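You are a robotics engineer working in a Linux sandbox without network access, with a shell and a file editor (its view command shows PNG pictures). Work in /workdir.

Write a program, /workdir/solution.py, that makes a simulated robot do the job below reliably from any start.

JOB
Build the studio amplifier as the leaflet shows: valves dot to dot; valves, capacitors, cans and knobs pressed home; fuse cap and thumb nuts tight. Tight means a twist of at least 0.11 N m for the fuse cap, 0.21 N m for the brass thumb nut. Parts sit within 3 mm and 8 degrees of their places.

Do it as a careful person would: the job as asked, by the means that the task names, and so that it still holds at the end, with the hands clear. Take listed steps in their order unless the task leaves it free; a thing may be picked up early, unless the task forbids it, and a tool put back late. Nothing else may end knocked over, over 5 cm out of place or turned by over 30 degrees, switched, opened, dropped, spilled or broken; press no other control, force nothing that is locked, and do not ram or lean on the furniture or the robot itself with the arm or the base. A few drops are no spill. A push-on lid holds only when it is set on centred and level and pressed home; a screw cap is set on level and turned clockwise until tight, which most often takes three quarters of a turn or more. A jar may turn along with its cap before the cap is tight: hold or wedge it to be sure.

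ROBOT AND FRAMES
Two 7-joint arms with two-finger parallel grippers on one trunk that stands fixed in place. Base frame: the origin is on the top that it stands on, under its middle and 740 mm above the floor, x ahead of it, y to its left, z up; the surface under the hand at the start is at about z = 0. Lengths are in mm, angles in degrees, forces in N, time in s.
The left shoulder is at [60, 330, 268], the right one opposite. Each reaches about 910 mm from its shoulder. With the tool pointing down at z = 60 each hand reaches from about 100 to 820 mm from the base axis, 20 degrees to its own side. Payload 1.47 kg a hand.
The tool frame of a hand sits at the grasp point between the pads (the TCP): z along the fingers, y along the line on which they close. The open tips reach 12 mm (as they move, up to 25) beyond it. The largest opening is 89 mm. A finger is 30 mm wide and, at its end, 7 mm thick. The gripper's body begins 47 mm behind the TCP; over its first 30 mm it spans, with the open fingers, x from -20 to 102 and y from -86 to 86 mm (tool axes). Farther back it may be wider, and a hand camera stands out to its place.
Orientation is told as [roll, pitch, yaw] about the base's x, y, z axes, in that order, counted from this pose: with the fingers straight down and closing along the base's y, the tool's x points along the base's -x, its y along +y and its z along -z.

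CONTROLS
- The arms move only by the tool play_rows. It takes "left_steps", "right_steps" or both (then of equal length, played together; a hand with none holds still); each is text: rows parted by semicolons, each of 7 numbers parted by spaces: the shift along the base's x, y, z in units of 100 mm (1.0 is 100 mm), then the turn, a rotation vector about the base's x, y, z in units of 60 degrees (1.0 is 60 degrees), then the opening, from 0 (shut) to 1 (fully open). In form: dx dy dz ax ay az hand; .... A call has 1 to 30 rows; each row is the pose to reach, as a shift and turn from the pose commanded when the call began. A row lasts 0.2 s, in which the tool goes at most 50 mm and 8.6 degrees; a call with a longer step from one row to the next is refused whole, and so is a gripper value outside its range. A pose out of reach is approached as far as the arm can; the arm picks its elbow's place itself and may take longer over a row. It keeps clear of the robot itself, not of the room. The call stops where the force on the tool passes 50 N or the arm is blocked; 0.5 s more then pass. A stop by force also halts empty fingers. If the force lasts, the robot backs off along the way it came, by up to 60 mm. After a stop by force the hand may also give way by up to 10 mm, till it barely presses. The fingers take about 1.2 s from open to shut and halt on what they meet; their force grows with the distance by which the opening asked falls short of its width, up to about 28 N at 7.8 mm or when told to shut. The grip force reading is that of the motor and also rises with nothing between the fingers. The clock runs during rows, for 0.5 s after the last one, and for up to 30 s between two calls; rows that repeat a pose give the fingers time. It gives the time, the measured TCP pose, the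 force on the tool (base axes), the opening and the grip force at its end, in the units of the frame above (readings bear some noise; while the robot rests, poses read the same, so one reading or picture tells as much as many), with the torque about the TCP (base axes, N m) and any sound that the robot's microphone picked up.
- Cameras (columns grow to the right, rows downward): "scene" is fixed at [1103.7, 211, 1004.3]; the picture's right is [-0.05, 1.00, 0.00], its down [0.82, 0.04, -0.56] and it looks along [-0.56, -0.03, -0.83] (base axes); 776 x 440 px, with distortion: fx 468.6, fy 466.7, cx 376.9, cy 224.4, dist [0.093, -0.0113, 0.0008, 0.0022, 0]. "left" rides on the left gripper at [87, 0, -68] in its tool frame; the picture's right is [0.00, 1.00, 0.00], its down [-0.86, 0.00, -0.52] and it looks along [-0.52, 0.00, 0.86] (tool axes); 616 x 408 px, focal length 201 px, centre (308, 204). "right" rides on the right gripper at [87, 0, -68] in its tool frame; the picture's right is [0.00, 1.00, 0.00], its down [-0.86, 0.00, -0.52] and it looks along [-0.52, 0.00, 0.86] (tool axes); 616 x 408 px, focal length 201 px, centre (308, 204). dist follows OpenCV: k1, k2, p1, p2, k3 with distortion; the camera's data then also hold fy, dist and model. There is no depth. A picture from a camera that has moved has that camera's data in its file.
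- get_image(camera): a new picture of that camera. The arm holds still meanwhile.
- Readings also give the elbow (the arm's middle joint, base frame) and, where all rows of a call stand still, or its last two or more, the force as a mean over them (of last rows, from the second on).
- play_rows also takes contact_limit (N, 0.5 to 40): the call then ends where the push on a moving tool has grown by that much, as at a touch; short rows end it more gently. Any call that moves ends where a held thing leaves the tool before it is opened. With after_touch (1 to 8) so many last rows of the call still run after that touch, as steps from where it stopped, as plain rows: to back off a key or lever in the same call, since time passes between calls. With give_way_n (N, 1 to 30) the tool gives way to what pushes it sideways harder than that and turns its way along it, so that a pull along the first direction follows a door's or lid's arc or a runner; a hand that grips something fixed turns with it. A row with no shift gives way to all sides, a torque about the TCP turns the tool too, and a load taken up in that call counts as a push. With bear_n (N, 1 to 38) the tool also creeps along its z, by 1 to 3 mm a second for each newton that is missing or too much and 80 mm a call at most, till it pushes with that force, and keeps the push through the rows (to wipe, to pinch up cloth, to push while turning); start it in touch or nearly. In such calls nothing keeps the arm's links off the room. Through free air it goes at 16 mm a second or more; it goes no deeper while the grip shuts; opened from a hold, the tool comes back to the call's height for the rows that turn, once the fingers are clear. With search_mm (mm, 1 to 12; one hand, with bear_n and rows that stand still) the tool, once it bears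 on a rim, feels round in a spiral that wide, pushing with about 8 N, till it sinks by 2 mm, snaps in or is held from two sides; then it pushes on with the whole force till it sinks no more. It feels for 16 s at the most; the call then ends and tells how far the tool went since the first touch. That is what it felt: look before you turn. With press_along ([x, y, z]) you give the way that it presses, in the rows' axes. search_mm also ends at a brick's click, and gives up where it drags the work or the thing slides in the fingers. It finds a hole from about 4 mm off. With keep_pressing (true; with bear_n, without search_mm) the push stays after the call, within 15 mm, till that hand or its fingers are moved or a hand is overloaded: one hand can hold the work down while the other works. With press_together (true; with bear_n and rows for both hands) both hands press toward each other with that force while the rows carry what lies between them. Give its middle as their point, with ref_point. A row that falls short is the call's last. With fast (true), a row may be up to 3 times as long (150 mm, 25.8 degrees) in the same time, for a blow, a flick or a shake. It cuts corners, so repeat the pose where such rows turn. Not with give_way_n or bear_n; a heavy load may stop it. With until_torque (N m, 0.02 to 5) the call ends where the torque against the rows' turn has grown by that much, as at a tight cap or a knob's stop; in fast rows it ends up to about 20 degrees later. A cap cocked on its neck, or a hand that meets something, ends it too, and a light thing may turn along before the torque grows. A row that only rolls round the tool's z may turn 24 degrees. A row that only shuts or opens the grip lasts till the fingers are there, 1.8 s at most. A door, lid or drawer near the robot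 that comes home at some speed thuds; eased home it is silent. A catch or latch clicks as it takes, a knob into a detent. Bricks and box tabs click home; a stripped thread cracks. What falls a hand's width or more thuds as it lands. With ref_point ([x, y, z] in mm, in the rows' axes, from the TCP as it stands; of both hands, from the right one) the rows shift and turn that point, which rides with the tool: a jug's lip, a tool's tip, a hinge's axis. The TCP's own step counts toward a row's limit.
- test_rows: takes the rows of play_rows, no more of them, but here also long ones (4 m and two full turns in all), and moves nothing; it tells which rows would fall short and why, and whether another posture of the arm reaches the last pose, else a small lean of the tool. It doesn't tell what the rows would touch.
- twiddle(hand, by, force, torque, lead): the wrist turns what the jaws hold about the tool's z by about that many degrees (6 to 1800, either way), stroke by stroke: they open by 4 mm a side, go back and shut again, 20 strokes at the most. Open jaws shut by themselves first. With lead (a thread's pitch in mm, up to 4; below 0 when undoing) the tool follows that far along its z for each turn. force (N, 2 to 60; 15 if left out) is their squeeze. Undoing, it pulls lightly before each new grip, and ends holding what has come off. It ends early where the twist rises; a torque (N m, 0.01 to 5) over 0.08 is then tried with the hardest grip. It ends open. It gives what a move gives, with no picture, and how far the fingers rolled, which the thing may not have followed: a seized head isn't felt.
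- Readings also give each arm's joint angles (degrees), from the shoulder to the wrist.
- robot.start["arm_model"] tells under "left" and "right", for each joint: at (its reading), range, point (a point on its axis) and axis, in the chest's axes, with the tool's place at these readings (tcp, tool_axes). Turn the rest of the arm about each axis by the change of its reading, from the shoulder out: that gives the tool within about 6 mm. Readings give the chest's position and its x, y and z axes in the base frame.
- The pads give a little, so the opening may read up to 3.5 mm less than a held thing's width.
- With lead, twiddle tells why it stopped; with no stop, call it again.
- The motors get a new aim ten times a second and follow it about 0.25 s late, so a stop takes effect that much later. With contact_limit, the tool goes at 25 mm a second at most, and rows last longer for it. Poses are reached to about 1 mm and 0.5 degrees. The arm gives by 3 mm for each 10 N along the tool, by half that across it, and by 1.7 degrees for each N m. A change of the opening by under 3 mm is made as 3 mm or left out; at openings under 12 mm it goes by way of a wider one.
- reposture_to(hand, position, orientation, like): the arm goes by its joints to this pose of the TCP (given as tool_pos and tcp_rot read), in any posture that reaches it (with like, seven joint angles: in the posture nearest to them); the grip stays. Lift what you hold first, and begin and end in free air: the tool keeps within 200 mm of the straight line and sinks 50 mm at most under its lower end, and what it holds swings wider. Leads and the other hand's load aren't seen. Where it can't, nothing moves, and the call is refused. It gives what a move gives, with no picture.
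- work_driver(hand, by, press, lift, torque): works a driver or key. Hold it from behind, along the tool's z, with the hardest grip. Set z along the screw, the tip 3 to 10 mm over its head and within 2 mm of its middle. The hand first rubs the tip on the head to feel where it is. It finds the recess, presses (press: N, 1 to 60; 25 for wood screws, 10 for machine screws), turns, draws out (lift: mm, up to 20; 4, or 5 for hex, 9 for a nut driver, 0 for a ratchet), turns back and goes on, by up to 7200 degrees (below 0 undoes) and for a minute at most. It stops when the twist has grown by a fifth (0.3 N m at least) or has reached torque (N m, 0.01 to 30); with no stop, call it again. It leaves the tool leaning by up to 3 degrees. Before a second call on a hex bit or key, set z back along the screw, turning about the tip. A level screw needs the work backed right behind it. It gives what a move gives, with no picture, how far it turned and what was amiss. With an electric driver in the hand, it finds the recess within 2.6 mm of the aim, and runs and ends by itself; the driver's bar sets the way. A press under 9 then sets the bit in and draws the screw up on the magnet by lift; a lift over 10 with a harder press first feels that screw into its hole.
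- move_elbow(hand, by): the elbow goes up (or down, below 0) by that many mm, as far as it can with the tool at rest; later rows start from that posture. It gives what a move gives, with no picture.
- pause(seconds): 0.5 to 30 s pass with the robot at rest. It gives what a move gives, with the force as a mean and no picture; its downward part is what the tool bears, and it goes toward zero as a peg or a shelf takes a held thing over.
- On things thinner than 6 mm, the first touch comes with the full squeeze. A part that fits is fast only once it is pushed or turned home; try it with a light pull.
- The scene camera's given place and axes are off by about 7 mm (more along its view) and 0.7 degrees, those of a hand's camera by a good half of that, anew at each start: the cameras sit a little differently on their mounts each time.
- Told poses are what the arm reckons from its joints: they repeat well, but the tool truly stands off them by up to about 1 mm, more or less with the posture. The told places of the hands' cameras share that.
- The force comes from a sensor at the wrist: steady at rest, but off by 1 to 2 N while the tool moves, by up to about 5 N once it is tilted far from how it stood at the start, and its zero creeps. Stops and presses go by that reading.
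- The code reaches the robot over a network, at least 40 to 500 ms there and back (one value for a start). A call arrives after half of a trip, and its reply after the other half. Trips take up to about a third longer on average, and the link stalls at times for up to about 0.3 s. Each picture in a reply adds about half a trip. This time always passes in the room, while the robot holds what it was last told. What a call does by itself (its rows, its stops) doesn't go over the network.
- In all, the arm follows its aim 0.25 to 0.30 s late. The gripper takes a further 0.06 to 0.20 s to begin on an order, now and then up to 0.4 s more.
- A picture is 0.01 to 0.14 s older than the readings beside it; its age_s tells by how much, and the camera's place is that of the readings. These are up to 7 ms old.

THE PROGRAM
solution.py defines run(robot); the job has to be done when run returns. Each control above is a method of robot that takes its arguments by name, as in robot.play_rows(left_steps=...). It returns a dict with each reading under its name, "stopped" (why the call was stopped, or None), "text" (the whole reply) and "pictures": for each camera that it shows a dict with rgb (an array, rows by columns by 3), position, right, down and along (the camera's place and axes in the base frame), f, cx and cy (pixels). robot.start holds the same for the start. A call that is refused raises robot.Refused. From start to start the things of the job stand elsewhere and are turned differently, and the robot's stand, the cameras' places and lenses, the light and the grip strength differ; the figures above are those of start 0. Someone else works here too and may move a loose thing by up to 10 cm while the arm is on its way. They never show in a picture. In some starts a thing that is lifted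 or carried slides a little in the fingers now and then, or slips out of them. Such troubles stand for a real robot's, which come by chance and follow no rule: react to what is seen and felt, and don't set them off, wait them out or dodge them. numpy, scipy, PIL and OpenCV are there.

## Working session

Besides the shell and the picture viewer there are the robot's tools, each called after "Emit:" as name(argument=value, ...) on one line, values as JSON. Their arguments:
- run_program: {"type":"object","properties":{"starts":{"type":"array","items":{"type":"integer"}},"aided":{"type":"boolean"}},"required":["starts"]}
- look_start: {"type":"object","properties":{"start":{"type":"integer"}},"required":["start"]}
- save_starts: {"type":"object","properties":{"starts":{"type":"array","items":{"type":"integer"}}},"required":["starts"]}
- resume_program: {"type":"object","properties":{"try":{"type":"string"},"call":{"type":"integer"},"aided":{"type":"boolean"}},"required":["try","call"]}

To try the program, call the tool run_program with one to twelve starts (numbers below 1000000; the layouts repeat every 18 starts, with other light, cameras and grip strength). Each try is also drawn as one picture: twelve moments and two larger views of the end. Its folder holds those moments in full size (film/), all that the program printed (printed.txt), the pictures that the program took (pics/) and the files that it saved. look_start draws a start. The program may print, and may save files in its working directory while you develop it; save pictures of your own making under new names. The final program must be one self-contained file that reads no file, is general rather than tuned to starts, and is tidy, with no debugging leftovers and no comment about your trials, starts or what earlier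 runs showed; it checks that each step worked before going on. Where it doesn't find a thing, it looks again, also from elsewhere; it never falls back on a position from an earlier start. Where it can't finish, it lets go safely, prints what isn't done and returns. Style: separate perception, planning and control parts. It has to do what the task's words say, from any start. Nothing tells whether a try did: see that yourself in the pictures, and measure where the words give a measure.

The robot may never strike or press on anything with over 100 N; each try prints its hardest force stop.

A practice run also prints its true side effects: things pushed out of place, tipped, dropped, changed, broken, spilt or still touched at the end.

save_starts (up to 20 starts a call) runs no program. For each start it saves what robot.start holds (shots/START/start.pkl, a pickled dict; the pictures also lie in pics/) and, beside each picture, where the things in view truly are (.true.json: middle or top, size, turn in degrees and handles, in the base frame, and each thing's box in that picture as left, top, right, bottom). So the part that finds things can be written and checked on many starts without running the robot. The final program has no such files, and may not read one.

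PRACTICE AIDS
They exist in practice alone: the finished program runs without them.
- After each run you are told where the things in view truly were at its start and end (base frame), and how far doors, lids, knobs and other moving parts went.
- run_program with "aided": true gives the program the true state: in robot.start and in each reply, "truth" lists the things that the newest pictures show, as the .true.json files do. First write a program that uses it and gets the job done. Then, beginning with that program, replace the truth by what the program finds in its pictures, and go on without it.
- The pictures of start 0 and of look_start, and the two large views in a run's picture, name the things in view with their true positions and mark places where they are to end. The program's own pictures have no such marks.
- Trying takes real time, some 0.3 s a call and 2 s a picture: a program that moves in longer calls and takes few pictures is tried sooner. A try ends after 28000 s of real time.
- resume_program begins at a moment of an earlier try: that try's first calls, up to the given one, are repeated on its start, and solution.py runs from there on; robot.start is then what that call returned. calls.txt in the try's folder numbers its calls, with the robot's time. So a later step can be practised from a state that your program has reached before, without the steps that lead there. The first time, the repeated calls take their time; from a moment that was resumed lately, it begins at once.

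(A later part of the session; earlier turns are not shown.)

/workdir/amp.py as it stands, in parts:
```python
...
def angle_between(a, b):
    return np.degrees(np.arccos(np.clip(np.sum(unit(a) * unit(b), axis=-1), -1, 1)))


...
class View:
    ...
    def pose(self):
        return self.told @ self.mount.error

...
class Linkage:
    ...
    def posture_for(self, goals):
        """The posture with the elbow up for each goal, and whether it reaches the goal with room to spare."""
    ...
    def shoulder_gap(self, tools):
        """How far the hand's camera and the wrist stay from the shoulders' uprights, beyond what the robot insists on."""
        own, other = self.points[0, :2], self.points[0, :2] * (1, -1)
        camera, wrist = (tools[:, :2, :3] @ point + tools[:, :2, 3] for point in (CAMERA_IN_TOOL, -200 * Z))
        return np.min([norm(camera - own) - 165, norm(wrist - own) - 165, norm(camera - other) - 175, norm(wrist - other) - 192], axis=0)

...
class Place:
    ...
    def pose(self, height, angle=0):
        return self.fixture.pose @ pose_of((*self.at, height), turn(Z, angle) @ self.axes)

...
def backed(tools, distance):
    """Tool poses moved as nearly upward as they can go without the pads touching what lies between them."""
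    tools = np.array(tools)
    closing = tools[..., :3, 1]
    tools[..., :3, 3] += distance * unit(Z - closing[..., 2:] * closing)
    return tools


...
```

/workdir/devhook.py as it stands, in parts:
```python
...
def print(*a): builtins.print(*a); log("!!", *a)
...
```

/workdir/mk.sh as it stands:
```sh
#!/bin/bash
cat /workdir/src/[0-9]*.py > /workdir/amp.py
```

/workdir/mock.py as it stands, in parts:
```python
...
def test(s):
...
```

```bash
cd /workdir; export OMP_NUM_THREADS=1 OPENBLAS_NUM_THREADS=1; grep -B6 -A12 "no clear way" runs/015_start113/log.txt | cut -c1-200; cat > t.py <<'EOF'
import sys
sys.argv=sys.argv[:1]
from mock import *
pm=amp.plan_move
def spy(part,so,b,L):
    g=pm(part,so,b,L)
    if g and not part.upright:
        T=part.pose@g.grip;q,ok=L[g.side].posture_for([T,backed(T,85)]);print(part.kind.name,g.side,part.middle,part.axis,round(g.cost,1),'lean',round(angle_between(T[:3,2],-Z)),q.round(),L[g.side].shoulder_gap(np.array([T,backed(T,85)])))
    return g
amp.plan_move=spy
test(5)
EOF
python3 t.py
```

```text
  #331 t638 r play1  p[336.2 169.7 114.1] h-195.6 l0.1 F[ 0.2  0.  -0.2] T[0.0, 0.03, 0.01] w40.8
  #332 t640 r play5  p[334.5 167.2 196.9] h-195.7 l0.8 F[ 0.1 -0.5 -0.8] T[0.08, 0.03, 0.01] w40.8
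STEP capacitor (34, 68) cpu90
GRASP capacitor right from tilt89 [ 310.  -250.7   15.5] spin-20 pitch50 cost34.0 open46 to tilt0 seat7.0 [ 259.  -182.7]
  #333 t645 r play6 fast p[335.  127.3 400.4] h-195.5 l0.3 F[ 0.  -0.4  0. ] T[0.05, 0.01, 0.0] w40.8 q[39 16 26 70 -7 96 79]
  #334 t648 r repo1  p[ 318.9 -291.1  400.2] h-147.1 l0.2 F[ 0.1 -0.3 -0.1] T[0.04, 0.03, 0.0] w40.8 q[  9 -39   0 122   0  97 -24]
!! Setback: there is no clear way for the hand.
RECOVER
STOCK () []
STEP capacitor (34, 68) cpu94
GRASP capacitor right from tilt89 [ 310.  -250.7   15.5] spin-180 pitch100 cost1.1 open46 to tilt90 seat16.4 [464.  -7.]
  #335 t653 r play8 fast p[ 299.2 -268.6  400.5] h75.0 l8.6 F[-0.2 -0.3  0. ] T[0.04, -0.01, 0.0] w46.0 q[-36 -50  30 121  14 104  93]
  #336 t656 r play11 fast p[ 293.  -264.1  117.1] h40.3 l10.6 F[ 0.2 -0.4  0. ] T[0.06, 0.03, 0.0] w46.0 q[-43 -57  63 158  43  74 121]
  pic p084_r_overcapacitor.pkl call337
CONFIRM capacitor True 0.65 at[ 341.5 -221.    15.9   -9.1   90.3] mark -
  #338 t657 r play1  p[ 293.4 -262.5  100.8] h41.4 l9.8 F[ 0.1 -0.1 -0.2] T[0.0, 0.03, 0.0] w45.6
  #339 t661 r play14 conta=6 p[ 293.  -262.4   31.6] h40.8 l9.5 F[ 0.1 -0.3 -0.1] T[0.04, 0.03, -0.01] w45.6
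  #340 t662 r play1  p[ 292.9 -262.4   31.7] h40.8 l9.5 F[-0.1 -0.1  0.2] T[0.04, 0.04, 0.0] w31.6
  #341 t664 r play6  p[ 292.6 -262.8  117.2] h40.8 l9.4 F[ 0.  -0.2 -0.9] T[0.02, 0.02, 0.0] w31.6 foot110.9
capacitor right [ 310. -249.   16.] [-0.75 -0.66  0.  ] 34.1 lean 44 [[ -11.  -14.    0.  176.   86.   42. -124.]
 [ -21.  -36.    0.  175.   59.   54.  -97.]] [23.31 49.  ]
capacitor right [ 310. -249.   16.] [-0.75 -0.66  0.  ] 1.2 lean 10 [[ 18. -11.   0. 167.  -7.  34. 163.]
 [ 19. -29.   0. 162.  -4.  56. 161.]] [13.68 13.68]
capacitor right [460.6  -46.49  16.5 ] [-0.07 -1.    0.  ] 8.3 lean 40 [[  21.   18.    0.  136.   81.   36. -138.]
 [  20.    5.    0.  138.   67.   40. -121.]] [239.57 239.57]
5 t1156 calls498 pics112 short0 [5, 5] [5, 5] knoR1 [10, 270] capR1 [capacitor: Setback: there is no clear way for the hand.] capR5 shiR1 recR2 outR1 valR1 [300, 300] [290, 280]
```

```bash
cd /workdir; ./mk.sh; cat amp.py devhook.py > solution.py; rm -rf src_016; cp -r src src_016; df -h /workdir | tail -1; du -sh runs
```

```text
/dev/vda        252G   19G   63G  23% /
14G	runs
```

Emit:
run_program(starts=[114,115,116,117,118,119,120,121,122,123,124,125])

```text
start 114: the program ran to its end; ended at 1626 s after 844 calls; force stops 0; side effects: none; picture: runs/016_start114/film.png
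truly, at the start (base frame, mm): amplifier chassis middle [400.0, 138.0, 92.0], turned 45.0 degrees; cartridge fuse middle [771.0, 371.0, 24.0], turned 31.0 degrees; valve guard middle [621.0, 459.0, 31.0], turned 31.0 degrees; can capacitor middle [172.0, -133.0, 50.0], turned 45.0 degrees; driver valve middle [293.0, -300.0, 14.0], turned -133.0 degrees; driver valve middle [334.0, -223.0, 40.0], turned -141.0 degrees; rectifier valve middle [169.0, 140.0, 54.0], turned -173.0 degrees; output valve middle [235.0, -69.0, 65.0], turned 45.0 degrees; output valve middle [87.0, -77.0, 65.0], turned 45.0 degrees; fluted knob middle [656.0, 222.0, 29.0], turned 31.0 degrees; fluted knob middle [708.0, 253.0, 29.0], turned 31.0 degrees; fluted knob middle [760.0, 283.0, 29.0], turned 31.0 degrees; shield can middle [608.0, 362.0, 57.0], turned 31.0 degrees; shield can middle [694.0, 413.0, 57.0], turned 31.0 degrees; fuse cap middle [811.0, 314.0, 33.0], turned 31.0 degrees; brass thumb nut middle [639.0, 291.0, 28.0], turned 31.0 degrees
truly, at the end (base frame, mm): amplifier chassis middle [400.0, 138.0, 92.0], turned 45.0 degrees; valve guard middle [400.0, 139.0, 160.0], turned 45.0 degrees; can capacitor middle [335.0, 170.0, 81.0], turned 45.0 degrees; can capacitor middle [375.0, 209.0, 80.0], turned 45.0 degrees; driver valve middle [398.0, 40.0, 76.0], turned 45.0 degrees; rectifier valve middle [356.0, 94.0, 90.0], turned 45.0 degrees; output valve middle [443.0, 181.0, 95.0], turned 45.0 degrees; output valve middle [400.0, 138.0, 95.0], turned 45.0 degrees; fluted knob middle [442.0, 84.0, 62.0], turned 45.0 degrees; fluted knob middle [476.0, 118.0, 62.0], turned 45.0 degrees; fluted knob middle [510.0, 152.0, 62.0], turned 46.0 degrees; shield can middle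 [398.0, 40.0, 87.0], turned 46.0 degrees; shield can middle [352.0, -6.0, 87.0], turned 48.0 degrees; fuse cap middle [547.0, 189.0, 81.0], turned 39.0 degrees; brass thumb nut middle [470.0, 209.0, 178.0], turned -70.0 degrees; brass thumb nut middle [329.0, 67.0, 178.0], turned -109.0 degrees
Setback: the rectifier valve finds no way in.
The amplifier is built.

start 115: the program ran to its end; ended at 1469 s after 816 calls; force stops 0; side effects: none; picture: runs/016_start115/film.png
truly, at the start (base frame, mm): amplifier chassis middle [400.0, 138.0, 92.0], turned 45.0 degrees; cartridge fuse middle [763.0, 399.0, 24.0], turned 40.0 degrees; valve guard middle [600.0, 460.0, 31.0], turned 40.0 degrees; can capacitor middle [303.0, -299.0, 16.0], turned -138.0 degrees; can capacitor middle [182.0, -139.0, 50.0], turned 42.0 degrees; driver valve middle [223.0, -237.0, 46.0], turned 42.0 degrees; driver valve middle [334.0, -136.0, 46.0], turned 42.0 degrees; rectifier valve middle [126.0, 94.0, 54.0], turned -35.0 degrees; output valve middle [249.0, -79.0, 65.0], turned 42.0 degrees; output valve middle [100.0, -78.0, 65.0], turned 42.0 degrees; fluted knob middle [675.0, 233.0, 29.0], turned 40.0 degrees; fluted knob middle [721.0, 271.0, 29.0], turned 40.0 degrees; fluted knob middle [766.0, 310.0, 29.0], turned 40.0 degrees; shield can middle [604.0, 362.0, 57.0], turned 40.0 degrees; shield can middle [680.0, 427.0, 57.0], turned 40.0 degrees; fuse cap middle [812.0, 349.0, 33.0], turned 40.0 degrees
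truly, at the end (base frame, mm): amplifier chassis middle [400.0, 138.0, 92.0], turned 45.0 degrees; valve guard middle [399.0, 137.0, 160.0], turned 45.0 degrees; can capacitor middle [375.0, 210.0, 80.0], turned 45.0 degrees; can capacitor middle [336.0, 170.0, 80.0], turned 45.0 degrees; rectifier valve middle [356.0, 94.0, 90.0], turned 45.0 degrees; output valve middle [399.0, 138.0, 95.0], turned 45.0 degrees; output valve middle [443.0, 182.0, 95.0], turned 45.0 degrees; fluted knob middle [510.0, 152.0, 62.0], turned 45.0 degrees; fluted knob middle [442.0, 84.0, 62.0], turned 45.0 degrees; fluted knob middle [476.0, 118.0, 62.0], turned 46.0 degrees; shield can middle [352.0, -6.0, 87.0], turned 46.0 degrees; shield can middle [398.0, 40.0, 87.0], turned 43.0 degrees; fuse cap middle [547.0, 189.0, 81.0], turned 65.0 degrees; brass thumb nut middle [329.0, 67.0, 178.0], turned 2.0 degrees; brass thumb nut middle [470.0, 209.0, 178.0], turned 108.0 degrees; amplifier leaflet middle [369.0, 606.0, 133.0], turned 48.0 degrees
Setback: the fingers missed the knob.
The amplifier is built.

start 116: the program ran to its end; ended at 1384 s after 774 calls; force stops 0; side effects: none; picture: runs/016_start116/film.png
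truly, at the start (base frame, mm): amplifier chassis middle [400.0, 138.0, 92.0], turned 45.0 degrees; cartridge fuse middle [809.0, 272.0, 19.0], turned 89.0 degrees; valve guard middle [584.0, 421.0, 31.0], turned 57.0 degrees; can capacitor middle [279.0, -187.0, 50.0], turned 45.0 degrees; can capacitor middle [180.0, -145.0, 50.0], turned 45.0 degrees; driver valve middle [226.0, -240.0, 46.0], turned 45.0 degrees; driver valve middle [308.0, -251.0, 40.0], turned 23.0 degrees; rectifier valve middle [120.0, 25.0, 54.0], turned -134.0 degrees; output valve middle [244.0, -81.0, 65.0], turned 45.0 degrees; output valve middle [95.0, -88.0, 65.0], turned 45.0 degrees; fluted knob middle [720.0, 224.0, 29.0], turned 57.0 degrees; fluted knob middle [753.0, 274.0, 29.0], turned 57.0 degrees; fluted knob middle [786.0, 324.0, 29.0], turned 57.0 degrees; shield can middle [615.0, 328.0, 57.0], turned 57.0 degrees; shield can middle [670.0, 412.0, 57.0], turned 57.0 degrees; fuse cap middle [819.0, 375.0, 33.0], turned 57.0 degrees
truly, at the end (base frame, mm): amplifier chassis middle [400.0, 138.0, 92.0], turned 45.0 degrees; valve guard middle [399.0, 138.0, 160.0], turned 45.0 degrees; can capacitor middle [336.0, 170.0, 81.0], turned 45.0 degrees; can capacitor middle [375.0, 210.0, 80.0], turned 45.0 degrees; rectifier valve middle [356.0, 94.0, 90.0], turned 45.0 degrees; output valve middle [443.0, 181.0, 95.0], turned 45.0 degrees; output valve middle [400.0, 137.0, 95.0], turned 45.0 degrees; fluted knob middle [510.0, 152.0, 62.0], turned 45.0 degrees; fluted knob middle [476.0, 118.0, 62.0], turned 44.0 degrees; fluted knob middle [442.0, 84.0, 62.0], turned 45.0 degrees; shield can middle [398.0, 40.0, 87.0], turned 47.0 degrees; shield can middle [352.0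, -6.0, 87.0], turned 44.0 degrees; fuse cap middle [547.0, 189.0, 81.0], turned 115.0 degrees; brass thumb nut middle [329.0, 67.0, 178.0], turned 37.0 degrees; brass thumb nut middle [470.0, 208.0, 178.0], turned 49.0 degrees; amplifier leaflet middle [369.0, 556.0, 133.0], turned 50.0 degrees
Setback: something is in the capacitor's way.
The amplifier is built.

start 117: the program ran to its end; ended at 1376 s after 741 calls; force stops 0; side effects: none; picture: runs/016_start117/film.png
truly, at the start (base frame, mm): amplifier chassis middle [400.0, 138.0, 92.0], turned 45.0 degrees; cartridge fuse middle [779.0, 384.0, 24.0], turned 44.0 degrees; valve guard middle [613.0, 435.0, 31.0], turned 44.0 degrees; can capacitor middle [300.0, -266.0, 16.0], turned 115.0 degrees; can capacitor middle [175.0, -131.0, 50.0], turned 42.0 degrees; driver valve middle [347.0, -202.0, 40.0], turned -14.0 degrees; driver valve middle [387.0, -153.0, 40.0], turned -135.0 degrees; rectifier valve middle [151.0, 104.0, 54.0], turned 70.0 degrees; output valve middle [242.0, -71.0, 65.0], turned 42.0 degrees; output valve middle [93.0, -70.0, 65.0], turned 42.0 degrees; fluted knob middle [701.0, 213.0, 29.0], turned 44.0 degrees; fluted knob middle [744.0, 254.0, 29.0], turned 44.0 degrees; fluted knob middle [788.0, 295.0, 29.0], turned 44.0 degrees; shield can middle [622.0, 338.0, 57.0], turned 44.0 degrees; shield can middle [695.0, 407.0, 57.0], turned 44.0 degrees; fuse cap middle [831.0, 337.0, 33.0], turned 44.0 degrees
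truly, at the end (base frame, mm): amplifier chassis middle [400.0, 138.0, 92.0], turned 45.0 degrees; valve guard middle [400.0, 138.0, 160.0], turned 45.0 degrees; can capacitor middle [375.0, 210.0, 80.0], turned 45.0 degrees; can capacitor middle [336.0, 170.0, 80.0], turned 45.0 degrees; rectifier valve middle [356.0, 94.0, 90.0], turned 45.0 degrees; output valve middle [443.0, 181.0, 95.0], turned 45.0 degrees; output valve middle [399.0, 138.0, 95.0], turned 45.0 degrees; fluted knob middle [442.0, 84.0, 62.0], turned 45.0 degrees; fluted knob middle [476.0, 118.0, 62.0], turned 46.0 degrees; fluted knob middle [510.0, 152.0, 62.0], turned 46.0 degrees; shield can middle [352.0, -6.0, 87.0], turned 45.0 degrees; shield can middle [398.0, 40.0, 87.0], turned 45.0 degrees; fuse cap middle [547.0, 189.0, 81.0], turned 128.0 degrees; brass thumb nut middle [329.0, 67.0, 178.0], turned 159.0 degrees; brass thumb nut middle [470.0, 209.0, 178.0], turned 18.0 degrees; amplifier leaflet middle [429.0, 571.0, 133.0], turned 51.0 degrees
The amplifier is built.

start 118: the program ran to its end; ended at 1371 s after 775 calls; force stops 0; side effects: none; picture: runs/016_start118/film.png
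truly, at the start (base frame, mm): amplifier chassis middle [400.0, 138.0, 92.0], turned 45.0 degrees; cartridge fuse middle [755.0, 369.0, 24.0], turned 33.0 degrees; valve guard middle [602.0, 451.0, 31.0], turned 33.0 degrees; can capacitor middle [268.0, -11.0, 37.0], turned -68.0 degrees; can capacitor middle [168.0, -153.0, 50.0], turned 47.0 degrees; driver valve middle [330.0, -231.0, 40.0], turned 142.0 degrees; driver valve middle [358.0, -190.0, 40.0], turned 49.0 degrees; rectifier valve middle [121.0, 87.0, 54.0], turned -113.0 degrees; output valve middle [230.0, -88.0, 65.0], turned 47.0 degrees; output valve middle [81.0, -99.0, 65.0], turned 47.0 degrees; fluted knob middle [645.0, 216.0, 29.0], turned 33.0 degrees; fluted knob middle [696.0, 248.0, 29.0], turned 33.0 degrees; fluted knob middle [747.0, 280.0, 29.0], turned 33.0 degrees; shield can middle [593.0, 354.0, 57.0], turned 33.0 degrees; shield can middle [677.0, 408.0, 57.0], turned 33.0 degrees; fuse cap middle [797.0, 313.0, 33.0], turned 33.0 degrees
truly, at the end (base frame, mm): amplifier chassis middle [400.0, 138.0, 92.0], turned 45.0 degrees; valve guard middle [400.0, 138.0, 160.0], turned 45.0 degrees; can capacitor middle [375.0, 210.0, 80.0], turned -135.0 degrees; can capacitor middle [336.0, 170.0, 80.0], turned 45.0 degrees; rectifier valve middle [356.0, 94.0, 90.0], turned 45.0 degrees; output valve middle [443.0, 181.0, 95.0], turned 45.0 degrees; output valve middle [399.0, 138.0, 95.0], turned 45.0 degrees; fluted knob middle [442.0, 84.0, 62.0], turned 44.0 degrees; fluted knob middle [476.0, 118.0, 62.0], turned 45.0 degrees; fluted knob middle [510.0, 152.0, 62.0], turned 46.0 degrees; shield can middle [352.0, -6.0, 87.0], turned 45.0 degrees; shield can middle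 [398.0, 40.0, 87.0], turned 40.0 degrees; fuse cap middle [547.0, 189.0, 81.0], turned 52.0 degrees; brass thumb nut middle [470.0, 208.0, 178.0], turned 170.0 degrees; brass thumb nut middle [329.0, 67.0, 178.0], turned 160.0 degrees; amplifier leaflet middle [390.0, 627.0, 133.0], turned 45.0 degrees
Setback: the shield can slipped out of the fingers.
The amplifier is built.

start 119: the program ran to its end; ended at 1348 s after 787 calls; force stops 0; side effects: none; picture: runs/016_start119/film.png
truly, at the start (base frame, mm): amplifier chassis middle [400.0, 138.0, 92.0], turned 45.0 degrees; cartridge fuse middle [746.0, 358.0, 24.0], turned 41.0 degrees; valve guard middle [582.0, 417.0, 31.0], turned 41.0 degrees; can capacitor middle [279.0, -187.0, 50.0], turned 45.0 degrees; can capacitor middle [180.0, -145.0, 50.0], turned 45.0 degrees; driver valve middle [226.0, -240.0, 46.0], turned 45.0 degrees; driver valve middle [332.0, -134.0, 46.0], turned 45.0 degrees; rectifier valve middle [123.0, 81.0, 54.0], turned -143.0 degrees; output valve middle [244.0, -81.0, 65.0], turned 45.0 degrees; output valve middle [358.0, -202.0, 59.0], turned -146.0 degrees; fluted knob middle [659.0, 190.0, 29.0], turned 41.0 degrees; fluted knob middle [705.0, 230.0, 29.0], turned 41.0 degrees; fluted knob middle [750.0, 269.0, 29.0], turned 41.0 degrees; shield can middle [587.0, 320.0, 57.0], turned 41.0 degrees; shield can middle [663.0, 385.0, 57.0], turned 41.0 degrees; fuse cap middle [795.0, 308.0, 33.0], turned 41.0 degrees
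truly, at the end (base frame, mm): amplifier chassis middle [400.0, 138.0, 92.0], turned 45.0 degrees; valve guard middle [399.0, 137.0, 160.0], turned 45.0 degrees; can capacitor middle [375.0, 209.0, 80.0], turned 45.0 degrees; can capacitor middle [336.0, 170.0, 80.0], turned 45.0 degrees; rectifier valve middle [355.0, 94.0, 90.0], turned 45.0 degrees; output valve middle [443.0, 181.0, 95.0], turned 45.0 degrees; output valve middle [400.0, 137.0, 95.0], turned 45.0 degrees; fluted knob middle [510.0, 152.0, 62.0], turned 44.0 degrees; fluted knob middle [442.0, 84.0, 62.0], turned 45.0 degrees; fluted knob middle [476.0, 118.0, 62.0], turned 45.0 degrees; shield can middle [398.0, 40.0, 87.0], turned 46.0 degrees; shield can middle [352.0, -6.0, 87.0], turned 44.0 degrees; fuse cap middle [547.0, 189.0, 81.0], turned 57.0 degrees; brass thumb nut middle [470.0, 209.0, 178.0], turned -98.0 degrees; brass thumb nut middle [329.0, 67.0, 178.0], turned -103.0 degrees; amplifier leaflet middle [370.0, 520.0, 133.0], turned 58.0 degrees
Setback: the fingers missed the knob.
Setback: there is no room to put the rectifier valve in as it is held.
The amplifier is built.

start 120: the program ran to its end; ended at 1406 s after 762 calls; force stops 0; side effects: none; picture: runs/016_start120/film.png
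truly, at the start (base frame, mm): amplifier chassis middle [400.0, 138.0, 92.0], turned 45.0 degrees; cartridge fuse middle [792.0, 366.0, 24.0], turned 44.0 degrees; valve guard middle [625.0, 415.0, 31.0], turned 44.0 degrees; can capacitor middle [276.0, -189.0, 50.0], turned 43.0 degrees; can capacitor middle [179.0, -142.0, 50.0], turned 43.0 degrees; driver valve middle [221.0, -240.0, 46.0], turned 43.0 degrees; driver valve middle [372.0, -236.0, 14.0], turned -132.0 degrees; rectifier valve middle [82.0, 66.0, 18.0], turned 45.0 degrees; output valve middle [245.0, -81.0, 65.0], turned 43.0 degrees; output valve middle [96.0, -83.0, 65.0], turned 43.0 degrees; fluted knob middle [715.0, 194.0, 29.0], turned 44.0 degrees; fluted knob middle [758.0, 236.0, 29.0], turned 44.0 degrees; fluted knob middle [801.0, 278.0, 29.0], turned 44.0 degrees; shield can middle [636.0, 318.0, 57.0], turned 44.0 degrees; shield can middle [707.0, 388.0, 57.0], turned 44.0 degrees; fuse cap middle [844.0, 320.0, 33.0], turned 44.0 degrees
truly, at the end (base frame, mm): amplifier chassis middle [399.0, 138.0, 92.0], turned 45.0 degrees; valve guard middle [400.0, 138.0, 160.0], turned 45.0 degrees; can capacitor middle [336.0, 170.0, 80.0], turned 45.0 degrees; can capacitor middle [375.0, 210.0, 80.0], turned 45.0 degrees; rectifier valve middle [356.0, 94.0, 90.0], turned 45.0 degrees; output valve middle [443.0, 181.0, 95.0], turned 45.0 degrees; output valve middle [399.0, 138.0, 95.0], turned 45.0 degrees; fluted knob middle [476.0, 118.0, 62.0], turned 45.0 degrees; fluted knob middle [510.0, 152.0, 62.0], turned 46.0 degrees; fluted knob middle [442.0, 84.0, 62.0], turned 46.0 degrees; shield can middle [398.0, 40.0, 87.0], turned 45.0 degrees; shield can middle [352.0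, -6.0, 87.0], turned 45.0 degrees; fuse cap middle [547.0, 189.0, 81.0], turned 124.0 degrees; brass thumb nut middle [329.0, 67.0, 178.0], turned -92.0 degrees; brass thumb nut middle [470.0, 209.0, 178.0], turned -71.0 degrees; amplifier leaflet middle [406.0, 544.0, 133.0], turned 64.0 degrees
The amplifier is built.

start 121: the program ran to its end; ended at 2001 s after 1032 calls; force stops 0; side effects: none; picture: runs/016_start121/film.png
truly, at the start (base frame, mm): amplifier chassis middle [400.0, 138.0, 92.0], turned 45.0 degrees; cartridge fuse middle [751.0, 195.0, 19.0], turned -171.0 degrees; valve guard middle [570.0, 467.0, 31.0], turned 47.0 degrees; can capacitor middle [374.0, -183.0, 16.0], turned -53.0 degrees; can capacitor middle [173.0, -147.0, 50.0], turned 47.0 degrees; driver valve middle [222.0, -241.0, 46.0], turned 47.0 degrees; driver valve middle [267.0, -282.0, 40.0], turned 171.0 degrees; rectifier valve middle [216.0, 54.0, 51.0], turned 137.0 degrees; output valve middle [234.0, -81.0, 65.0], turned 47.0 degrees; output valve middle [86.0, -94.0, 65.0], turned 47.0 degrees; fluted knob middle [671.0, 250.0, 29.0], turned 47.0 degrees; fluted knob middle [712.0, 294.0, 29.0], turned 47.0 degrees; fluted knob middle [753.0, 338.0, 29.0], turned 47.0 degrees; shield can middle [585.0, 371.0, 57.0], turned 47.0 degrees; shield can middle [654.0, 444.0, 57.0], turned 47.0 degrees; fuse cap middle [794.0, 382.0, 33.0], turned 47.0 degrees
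truly, at the end (base frame, mm): amplifier chassis middle [400.0, 138.0, 92.0], turned 45.0 degrees; valve guard middle [400.0, 139.0, 160.0], turned 45.0 degrees; can capacitor middle [375.0, 210.0, 80.0], turned 45.0 degrees; can capacitor middle [336.0, 170.0, 80.0], turned 45.0 degrees; rectifier valve middle [356.0, 94.0, 90.0], turned 45.0 degrees; output valve middle [443.0, 181.0, 95.0], turned 45.0 degrees; output valve middle [399.0, 138.0, 95.0], turned 45.0 degrees; fluted knob middle [442.0, 84.0, 62.0], turned 46.0 degrees; fluted knob middle [476.0, 118.0, 62.0], turned 46.0 degrees; fluted knob middle [510.0, 152.0, 62.0], turned 45.0 degrees; shield can middle [352.0, -6.0, 87.0], turned 45.0 degrees; shield can middle [398.0, 40.0, 87.0], turned 44.0 degrees; fuse cap middle [547.0, 189.0, 81.0], turned 58.0 degrees; brass thumb nut middle [329.0, 67.0, 178.0], turned -41.0 degrees; brass thumb nut middle [470.0, 209.0, 178.0], turned -53.0 degrees; amplifier leaflet middle [357.0, 569.0, 133.0], turned 35.0 degrees
Setback: the fingers missed the knob.
Setback: the capacitor slipped out of the fingers.
Setback: there is no clear way for the hand.
The amplifier is built.

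start 122: the program ran to its end; ended at 1607 s after 847 calls; force stops 0; side effects: none; picture: runs/016_start122/film.png
truly, at the start (base frame, mm): amplifier chassis middle [400.0, 138.0, 92.0], turned 45.0 degrees; cartridge fuse middle [741.0, 419.0, 24.0], turned 58.0 degrees; valve guard middle [567.0, 429.0, 31.0], turned 58.0 degrees; can capacitor middle [278.0, -185.0, 50.0], turned 46.0 degrees; can capacitor middle [178.0, -144.0, 50.0], turned 46.0 degrees; driver valve middle [317.0, -235.0, 40.0], turned 16.0 degrees; driver valve middle [372.0, -188.0, 40.0], turned 47.0 degrees; rectifier valve middle [91.0, 78.0, 54.0], turned 20.0 degrees; output valve middle [241.0, -80.0, 65.0], turned 46.0 degrees; output valve middle [92.0, -89.0, 65.0], turned 46.0 degrees; fluted knob middle [706.0, 234.0, 29.0], turned 58.0 degrees; fluted knob middle [739.0, 285.0, 29.0], turned 58.0 degrees; fluted knob middle [771.0, 335.0, 29.0], turned 58.0 degrees; shield can middle [600.0, 337.0, 57.0], turned 58.0 degrees; shield can middle [653.0, 421.0, 57.0], turned 58.0 degrees; fuse cap middle [803.0, 386.0, 33.0], turned 58.0 degrees
truly, at the end (base frame, mm): amplifier chassis middle [400.0, 138.0, 92.0], turned 45.0 degrees; valve guard middle [400.0, 139.0, 160.0], turned 45.0 degrees; can capacitor middle [375.0, 210.0, 80.0], turned 45.0 degrees; can capacitor middle [336.0, 170.0, 80.0], turned 45.0 degrees; rectifier valve middle [356.0, 94.0, 90.0], turned 45.0 degrees; output valve middle [399.0, 138.0, 95.0], turned 45.0 degrees; output valve middle [443.0, 181.0, 95.0], turned 45.0 degrees; fluted knob middle [510.0, 152.0, 62.0], turned 44.0 degrees; fluted knob middle [476.0, 118.0, 62.0], turned 45.0 degrees; fluted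 knob middle [442.0, 84.0, 62.0], turned 45.0 degrees; shield can middle [352.0, -6.0, 87.0], turned 46.0 degrees; shield can middle [398.0, 40.0, 87.0], turned 45.0 degrees; fuse cap middle [547.0, 189.0, 81.0], turned 64.0 degrees; brass thumb nut middle [470.0, 209.0, 178.0], turned -87.0 degrees; brass thumb nut middle [329.0, 67.0, 178.0], turned 18.0 degrees; amplifier leaflet middle [404.0, 588.0, 133.0], turned 56.0 degrees
Setback: the capacitor slipped out of the fingers.
Setback: the capacitor slipped out of the fingers.
The amplifier is built.

start 123: the program ran to its end; ended at 1546 s after 795 calls; force stops 0; side effects: none; picture: runs/016_start123/film.png
truly, at the start (base frame, mm): amplifier chassis middle [400.0, 138.0, 92.0], turned 45.0 degrees; cartridge fuse middle [761.0, 356.0, 24.0], turned 34.0 degrees; valve guard middle [605.0, 434.0, 31.0], turned 34.0 degrees; can capacitor middle [279.0, -187.0, 50.0], turned 45.0 degrees; can capacitor middle [180.0, -145.0, 50.0], turned 45.0 degrees; driver valve middle [226.0, -240.0, 46.0], turned 45.0 degrees; driver valve middle [332.0, -134.0, 46.0], turned 45.0 degrees; rectifier valve middle [147.0, 136.0, 54.0], turned 163.0 degrees; output valve middle [244.0, -81.0, 65.0], turned 45.0 degrees; output valve middle [339.0, -215.0, 59.0], turned 152.0 degrees; fluted knob middle [655.0, 200.0, 29.0], turned 34.0 degrees; fluted knob middle [704.0, 234.0, 29.0], turned 34.0 degrees; fluted knob middle [754.0, 267.0, 29.0], turned 34.0 degrees; shield can middle [598.0, 337.0, 57.0], turned 34.0 degrees; shield can middle [681.0, 393.0, 57.0], turned 34.0 degrees; fuse cap middle [804.0, 301.0, 33.0], turned 34.0 degrees
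truly, at the end (base frame, mm): amplifier chassis middle [400.0, 138.0, 92.0], turned 45.0 degrees; valve guard middle [399.0, 138.0, 160.0], turned 45.0 degrees; can capacitor middle [375.0, 210.0, 80.0], turned 45.0 degrees; can capacitor middle [335.0, 170.0, 80.0], turned 45.0 degrees; rectifier valve middle [356.0, 94.0, 90.0], turned 45.0 degrees; output valve middle [443.0, 181.0, 95.0], turned 45.0 degrees; output valve middle [400.0, 138.0, 95.0], turned 45.0 degrees; fluted knob middle [442.0, 84.0, 62.0], turned 45.0 degrees; fluted knob middle [510.0, 152.0, 62.0], turned 46.0 degrees; fluted knob middle [476.0, 118.0, 62.0], turned 46.0 degrees; shield can middle [352.0, -6.0, 87.0], turned 46.0 degrees; shield can middle [398.0, 40.0, 87.0], turned 46.0 degrees; fuse cap middle [547.0, 189.0, 81.0], turned 51.0 degrees; brass thumb nut middle [470.0, 209.0, 178.0], turned -52.0 degrees; brass thumb nut middle [329.0, 67.0, 178.0], turned 161.0 degrees; amplifier leaflet middle [443.0, 587.0, 133.0], turned 49.0 degrees
Setback: the fingers missed the knob.
The amplifier is built.

start 124: the program ran to its end; ended at 1437 s after 729 calls; force stops 0; side effects: none; picture: runs/016_start124/film.png
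truly, at the start (base frame, mm): amplifier chassis middle [433.0, 139.0, 92.0], turned -35.0 degrees; cartridge fuse middle [797.0, 366.0, 24.0], turned 32.0 degrees; valve guard middle [644.0, 449.0, 31.0], turned 32.0 degrees; can capacitor middle [279.0, -187.0, 50.0], turned 45.0 degrees; can capacitor middle [180.0, -145.0, 50.0], turned 45.0 degrees; driver valve middle [347.0, -213.0, 40.0], turned -61.0 degrees; driver valve middle [420.0, -80.0, 14.0], turned -52.0 degrees; rectifier valve middle [140.0, 91.0, 54.0], turned -40.0 degrees; output valve middle [244.0, -81.0, 65.0], turned 45.0 degrees; output valve middle [95.0, -88.0, 65.0], turned 45.0 degrees; fluted knob middle [686.0, 213.0, 29.0], turned 32.0 degrees; fluted knob middle [737.0, 245.0, 29.0], turned 32.0 degrees; fluted knob middle [788.0, 277.0, 29.0], turned 32.0 degrees; shield can middle [635.0, 352.0, 57.0], turned 32.0 degrees; shield can middle [719.0, 405.0, 57.0], turned 32.0 degrees; fuse cap middle [839.0, 309.0, 33.0], turned 32.0 degrees
truly, at the end (base frame, mm): amplifier chassis middle [433.0, 139.0, 92.0], turned -35.0 degrees; valve guard middle [434.0, 138.0, 160.0], turned -34.0 degrees; can capacitor middle [453.0, 207.0, 80.0], turned -35.0 degrees; can capacitor middle [499.0, 175.0, 80.0], turned -35.0 degrees; driver valve middle [283.0, 159.0, 76.0], turned -35.0 degrees; driver valve middle [336.0, 122.0, 76.0], turned -35.0 degrees; rectifier valve middle [382.0, 174.0, 90.0], turned -35.0 degrees; output valve middle [483.0, 103.0, 95.0], turned -35.0 degrees; output valve middle [433.0, 138.0, 95.0], turned -35.0 degrees; fluted knob middle [466.0, 33.0, 62.0], turned -34.0 degrees; fluted knob middle [427.0, 60.0, 62.0], turned -34.0 degrees; fluted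 knob middle [387.0, 87.0, 62.0], turned -34.0 degrees; shield can middle [336.0, 122.0, 87.0], turned -35.0 degrees; shield can middle [283.0, 159.0, 87.0], turned -33.0 degrees; fuse cap middle [509.0, 3.0, 81.0], turned 88.0 degrees; brass thumb nut middle [515.0, 82.0, 178.0], turned 79.0 degrees
The amplifier is built.

start 125: the program ran to its end; ended at 1499 s after 723 calls; force stops 0; side effects: none; picture: runs/016_start125/film.png
truly, at the start (base frame, mm): amplifier chassis middle [400.0, 138.0, 92.0], turned 45.0 degrees; cartridge fuse middle [780.0, 380.0, 24.0], turned 34.0 degrees; valve guard middle [624.0, 458.0, 31.0], turned 34.0 degrees; can capacitor middle [314.0, -274.0, 16.0], turned 46.0 degrees; can capacitor middle [182.0, -125.0, 50.0], turned 42.0 degrees; driver valve middle [223.0, -222.0, 46.0], turned 42.0 degrees; driver valve middle [387.0, -161.0, 40.0], turned 171.0 degrees; rectifier valve middle [167.0, -3.0, 60.0], turned 42.0 degrees; output valve middle [249.0, -64.0, 65.0], turned 42.0 degrees; output valve middle [100.0, -64.0, 65.0], turned 42.0 degrees; fluted knob middle [674.0, 224.0, 29.0], turned 34.0 degrees; fluted knob middle [724.0, 258.0, 29.0], turned 34.0 degrees; fluted knob middle [773.0, 291.0, 29.0], turned 34.0 degrees; shield can middle [618.0, 361.0, 57.0], turned 34.0 degrees; shield can middle [700.0, 417.0, 57.0], turned 34.0 degrees; fuse cap middle [823.0, 325.0, 33.0], turned 34.0 degrees
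truly, at the end (base frame, mm): amplifier chassis middle [400.0, 138.0, 92.0], turned 45.0 degrees; valve guard middle [399.0, 137.0, 160.0], turned 45.0 degrees; can capacitor middle [376.0, 210.0, 80.0], turned -135.0 degrees; can capacitor middle [336.0, 170.0, 80.0], turned 45.0 degrees; rectifier valve middle [356.0, 94.0, 90.0], turned 45.0 degrees; output valve middle [443.0, 182.0, 95.0], turned 45.0 degrees; output valve middle [399.0, 138.0, 95.0], turned 45.0 degrees; fluted knob middle [442.0, 84.0, 62.0], turned 45.0 degrees; fluted knob middle [476.0, 118.0, 62.0], turned 45.0 degrees; fluted knob middle [510.0, 152.0, 62.0], turned 45.0 degrees; shield can middle [352.0, -6.0, 87.0], turned 45.0 degrees; shield can middle [398.0, 40.0, 87.0], turned 45.0 degrees; fuse cap middle [547.0, 189.0, 81.0], turned 106.0 degrees; brass thumb nut middle [470.0, 208.0, 178.0], turned 79.0 degrees; brass thumb nut middle [329.0, 67.0, 178.0], turned -104.0 degrees; amplifier leaflet middle [346.0, 578.0, 133.0], turned 39.0 degrees
The amplifier is built.
```

View /workdir/runs/016_start114/film.png

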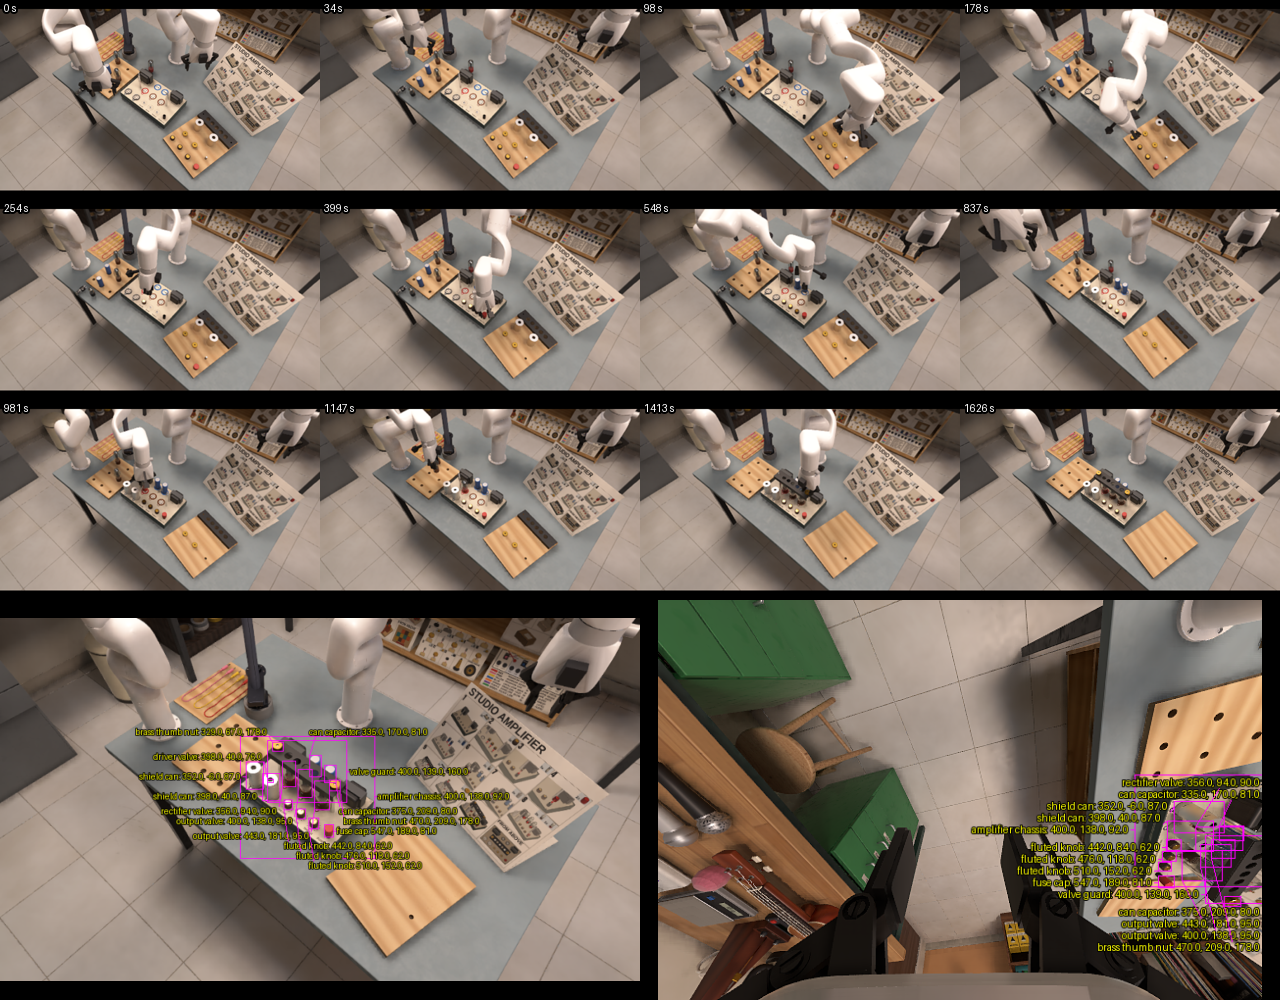

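```bash
cd /workdir; grep -v "^  #\|pic p" runs/016_start114/log.txt | grep -A42 "STEP rectifier" | cut -c1-200 | head -70; echo; grep -h PINS runs/016_*/log.txt
```

```text
STEP rectifier valve (-62, 0) cpu68
EXAMINE rectifier valve True 0.50 at[167.8 140.1   0.2  45.2   0. ] [167.8 140.1   0.2  45.2   0. ] mark None
GRASP rectifier valve right from tilt0 [167.8 140.1  53.7] spin-210 pitch0 cost5.4 open50 socket
CONFIRM rectifier valve True 0.52 at[168.9 140.4   0.2  45.2   0. ] mark None
PINS mark -0.7 at[418.8 157.7 322.6 173.7  54.6]
  REFUSED reposture_to the robot refused a move: it found no way there; nothing moved
  REFUSED reposture_to the robot refused a move: it found no way there; nothing moved
LOAD rectifier valve True 0.40 slid0 at[354.2  93.8 197.1  45.    0.5] mark None in tool [-0.3  0.9 82.5] [  0.3  -0.3 -57. ]
LINEUP True 0.64 n447 at[399.5 138.1   0.   44.9   0. ]
LOAD rectifier valve True 0.38 slid0 at[356.6  95.6  59.6  44.5   0.3] mark None in tool [ 0.4  0.4 82.2] [ -0.   -0.2 -57. ]
LINEUP True 0.50 n390 at[399.6 137.8   0.   44.9   0. ]
LOAD rectifier valve True 0.37 slid0 at[353.1  93.4  58.8  45.    0.5] mark None in tool [ 0.3  0.  82.1] [  0.2  -0.  -57. ]
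LINEUP True 0.52 n380 at[399.3 137.6   0.   44.9   0. ]
LOAD rectifier valve True 0.39 slid0 at[357.5  94.2  58.4  44.8   0.2] mark None in tool [-0.3  0.4 82.5] [  0.4  -0.1 -57. ]
LINEUP True 0.51 n392 at[399.4 137.7   0.   44.9   0. ]
LOAD rectifier valve True 0.43 slid0 at[355.5  93.9  59.5  52.1   0.4] mark None in tool [-0.5  0.7 82.4] [  0.8  -0.1 -57. ]
LINEUP True 0.51 n372 at[399.5 137.7   0.   44.9   0. ]
LOAD rectifier valve True 0.37 slid0 at[355.9  94.2  59.8  37.9   0.1] mark None in tool [-0.3  0.1 82.3] [  1.    0.1 -57. ]
LINEUP True 0.51 n398 at[399.6 137.8   0.   44.8   0. ]
LOAD rectifier valve True 0.39 slid0 at[355.   91.4  58.5  44.5   0.2] mark None in tool [-0.7  0.2 82.4] [  1.1   0.1 -57. ]
LINEUP True 0.51 n390 at[399.6 137.6   0.   44.8   0. ]
LOAD rectifier valve True 0.40 slid0 at[355.6  96.3  58.5  44.5   0.3] mark None in tool [-1.4  0.2 82.1] [  1.4   0.2 -57. ]
LINEUP True 0.52 n391 at[399.5 137.7   0.   44.9   0. ]
LOAD rectifier valve True 0.39 slid0 at[354.2  96.1  58.4  44.8   0.2] mark None in tool [-1.2  0.1 82.3] [  1.6   0.2 -57. ]
LINEUP True 0.52 n391 at[399.5 137.6   0.   44.9   0. ]
LOAD rectifier valve True 0.40 slid0 at[356.7  92.2  58.7  44.9   0.3] mark None in tool [-1.5  0.3 82.1] [  1.7   0.  -57. ]
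LINEUP True 0.49 n392 at[399.7 137.7   0.   44.9   0. ]
!! Setback: the rectifier valve finds no way in.
RECOVER
LOAD rectifier valve True 0.42 slid0 at[355.3  90.4 200.4  45.    1.2] mark None in tool [-2.   0.7 81.9] [  1.9  -0.2 -57. ]
LOAD rectifier valve True 0.46 slid0 at[173.8  23.5 105.   45.2   0.4] mark None in tool [-1.2  0.3 81.4] [  1.6  -0.1 -57. ]
LOAD rectifier valve True 0.44 slid0 at[173.9  23.9  29.3  45.3   0.3] mark None in tool [-1.4 -0.  82. ] [  1.5   0.2 -57. ]
STOCK () []
EXAMINE rectifier valve True 0.47 at[ 172.7   22.6   20.  -175.6    0. ] [ 172.7   22.6   20.  -175.6    0. ] mark 139.2
STEP rectifier valve (-62, 0) cpu76
GRASP rectifier valve right from tilt0 [172.7  22.6  73.5] spin-210 pitch0 cost6.6 open50 socket
CONFIRM rectifier valve True 0.48 at[ 172.6   22.9   20.  -175.6    0. ] mark None
LOAD rectifier valve True 0.41 slid0 at[354.4  93.3 197.7  47.1   0.5] mark 5.1 in tool [-1.7  0.3 82. ] [  0.5   0.1 -57. ]
LINEUP True 0.67 n440 at[399.  138.    0.   44.8   0. ]
LOAD rectifier valve True 0.39 slid0 at[355.5  94.7  59.2  44.4   0.3] mark 3.5 in tool [-0.8  0.4 81.7] [  0.3  -0.  -57. ]
LINEUP True 0.48 n393 at[399.4 137.9   0.   44.9   0. ]
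STEP output valve (62, 0) cpu77
EXAMINE output valve True 0.43 at[234.2 -68.8   6.7  44.4   0. ] [234.2 -68.8   6.7  44.4   0. ] mark -0.8
GRASP output valve right from tilt0 [234.2 -68.8  65.2] spin30 pitch0 cost5.4 open59 socket
CONFIRM output valve True 0.48 at[234.2 -69.2   6.7  44.4   0. ] mark None
LOAD output valve True 0.46 slid0 at[443.6 181.4 197.4  42.3   0.4] mark -4.7 in tool [-0.2 -0.1 83.3] [  0.2   0.3 -57. ]
LINEUP True 0.70 n383 at[398.7 138.1   0.   44.9   0. ]
LOAD output valve True 0.43 slid0 at[442.2 182.3  59.1  47.1   0.5] mark None in tool [ 0.1  0.4 82.8] [  0.1   0.1 -57. ]
LINEUP True 0.51 n344 at[398.4 137.7   0.   44.7   0. ]
STEP output valve (0, 0) cpu78
EXAMINE output valve True 0.50 at[ 86.3 -77.    6.   44.9   0. ] [ 86.3 -77.    6.   44.9   0. ] mark -0.3
GRASP output valve right from tilt0 [ 86.3 -77.   64.5] spin-140 pitch0 cost8.9 open59 socket
CONFIRM output valve True 0.53 at[ 86.5 -77.    6.   44.9   0. ] mark None
LOAD output valve True 0.48 slid0 at[399.  137.1 196.8  45.1   0.1] mark None in tool [-0.2  1.3 83.5] [ -0.3  -0.4 -57. ]
LINEUP True 0.72 n336 at[399.  138.1   0.   45.    0. ]
LOAD output valve True 0.44 slid0 at[397.8 138.7  59.5  45.    0.3] mark None in tool [ 0.4  0.  83. ] [  0.   -0.1 -57. ]
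LINEUP True 0.60 n214 at[399.1 138.    0.   44.9   0. ]
STEP valve guard (0, 0) cpu79
GRASP valve guard left from tilt0 [619.5 459.6  30.5] spin0 pitch0 cost0.1 open70 socket
CONFIRM valve guard True 0.72 at[619.2 459.   20.   30.6   0. ] mark -
LOAD valve guard True 0.65 slid0 at[398.2 138.4 236.5  44.9   0.2] mark - in tool [ 0.  -0.  27.8] [  0.1  -0.  -57. ]
LINEUP True 0.58 n144 at[398.4 139.4   0.   44.6   0. ]
LOAD valve guard True 0.74 slid0 at[397.9 138.5 178.9  44.6   0.8] mark - in tool [ 0.2  0.  27.9] [ -0.5   0.1 -57. ]
LINEUP False 0.82 n46 at[398.4 139.4   0.   44.6   0. ]
STEP thumb nut (100, 0) cpu80
GRASP thumb nut left from tilt0 [638.  291.4  28. ] spin0 pitch0 cost0.0 open43 socket
CONFIRM thumb nut True 0.55 at[637.6 290.8  20.   30.6   0. ] mark -
LOAD thumb nut True 0.68 slid0 at[470.4 209.8 262.5  34.4   1.9] mark - in tool [-0.8 -0.2 30.2] [ -2.1  -0.  -57. ]
LINEUP True 0.68 n152 at[397.9 138.6   0.   45.    0. ]
LOAD thumb nut True 0.55 slid0 at[468.4 209.9 191.5 -45.    1.5] mark - in tool [-0.4 -0.8 30. ] [ -0.7   0.  -57. ]

PINS mark -0.7 at[418.8 157.7 322.6 173.7  54.6]
PINS mark 76.2 at[398.8 154.5 255.1 172.2  54.8]
PINS mark -19.2 at[399.7 155.8 256.1  26.2  55. ]
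PINS mark 88.4 at[399.9 154.7 255.4 160.4  54.7]
PINS mark 63.1 at[401.1 154.5 256.4  -9.8  54.9]
PINS mark 88.5 at[398.5 154.6 255.3  17.5  55.1]
PINS mark 67.2 at[398.7 156.7 255.7  -7.5  54.9]
PINS mark 96.1 at[ 398.6  155.7  254.9 -149.    54.9]
```

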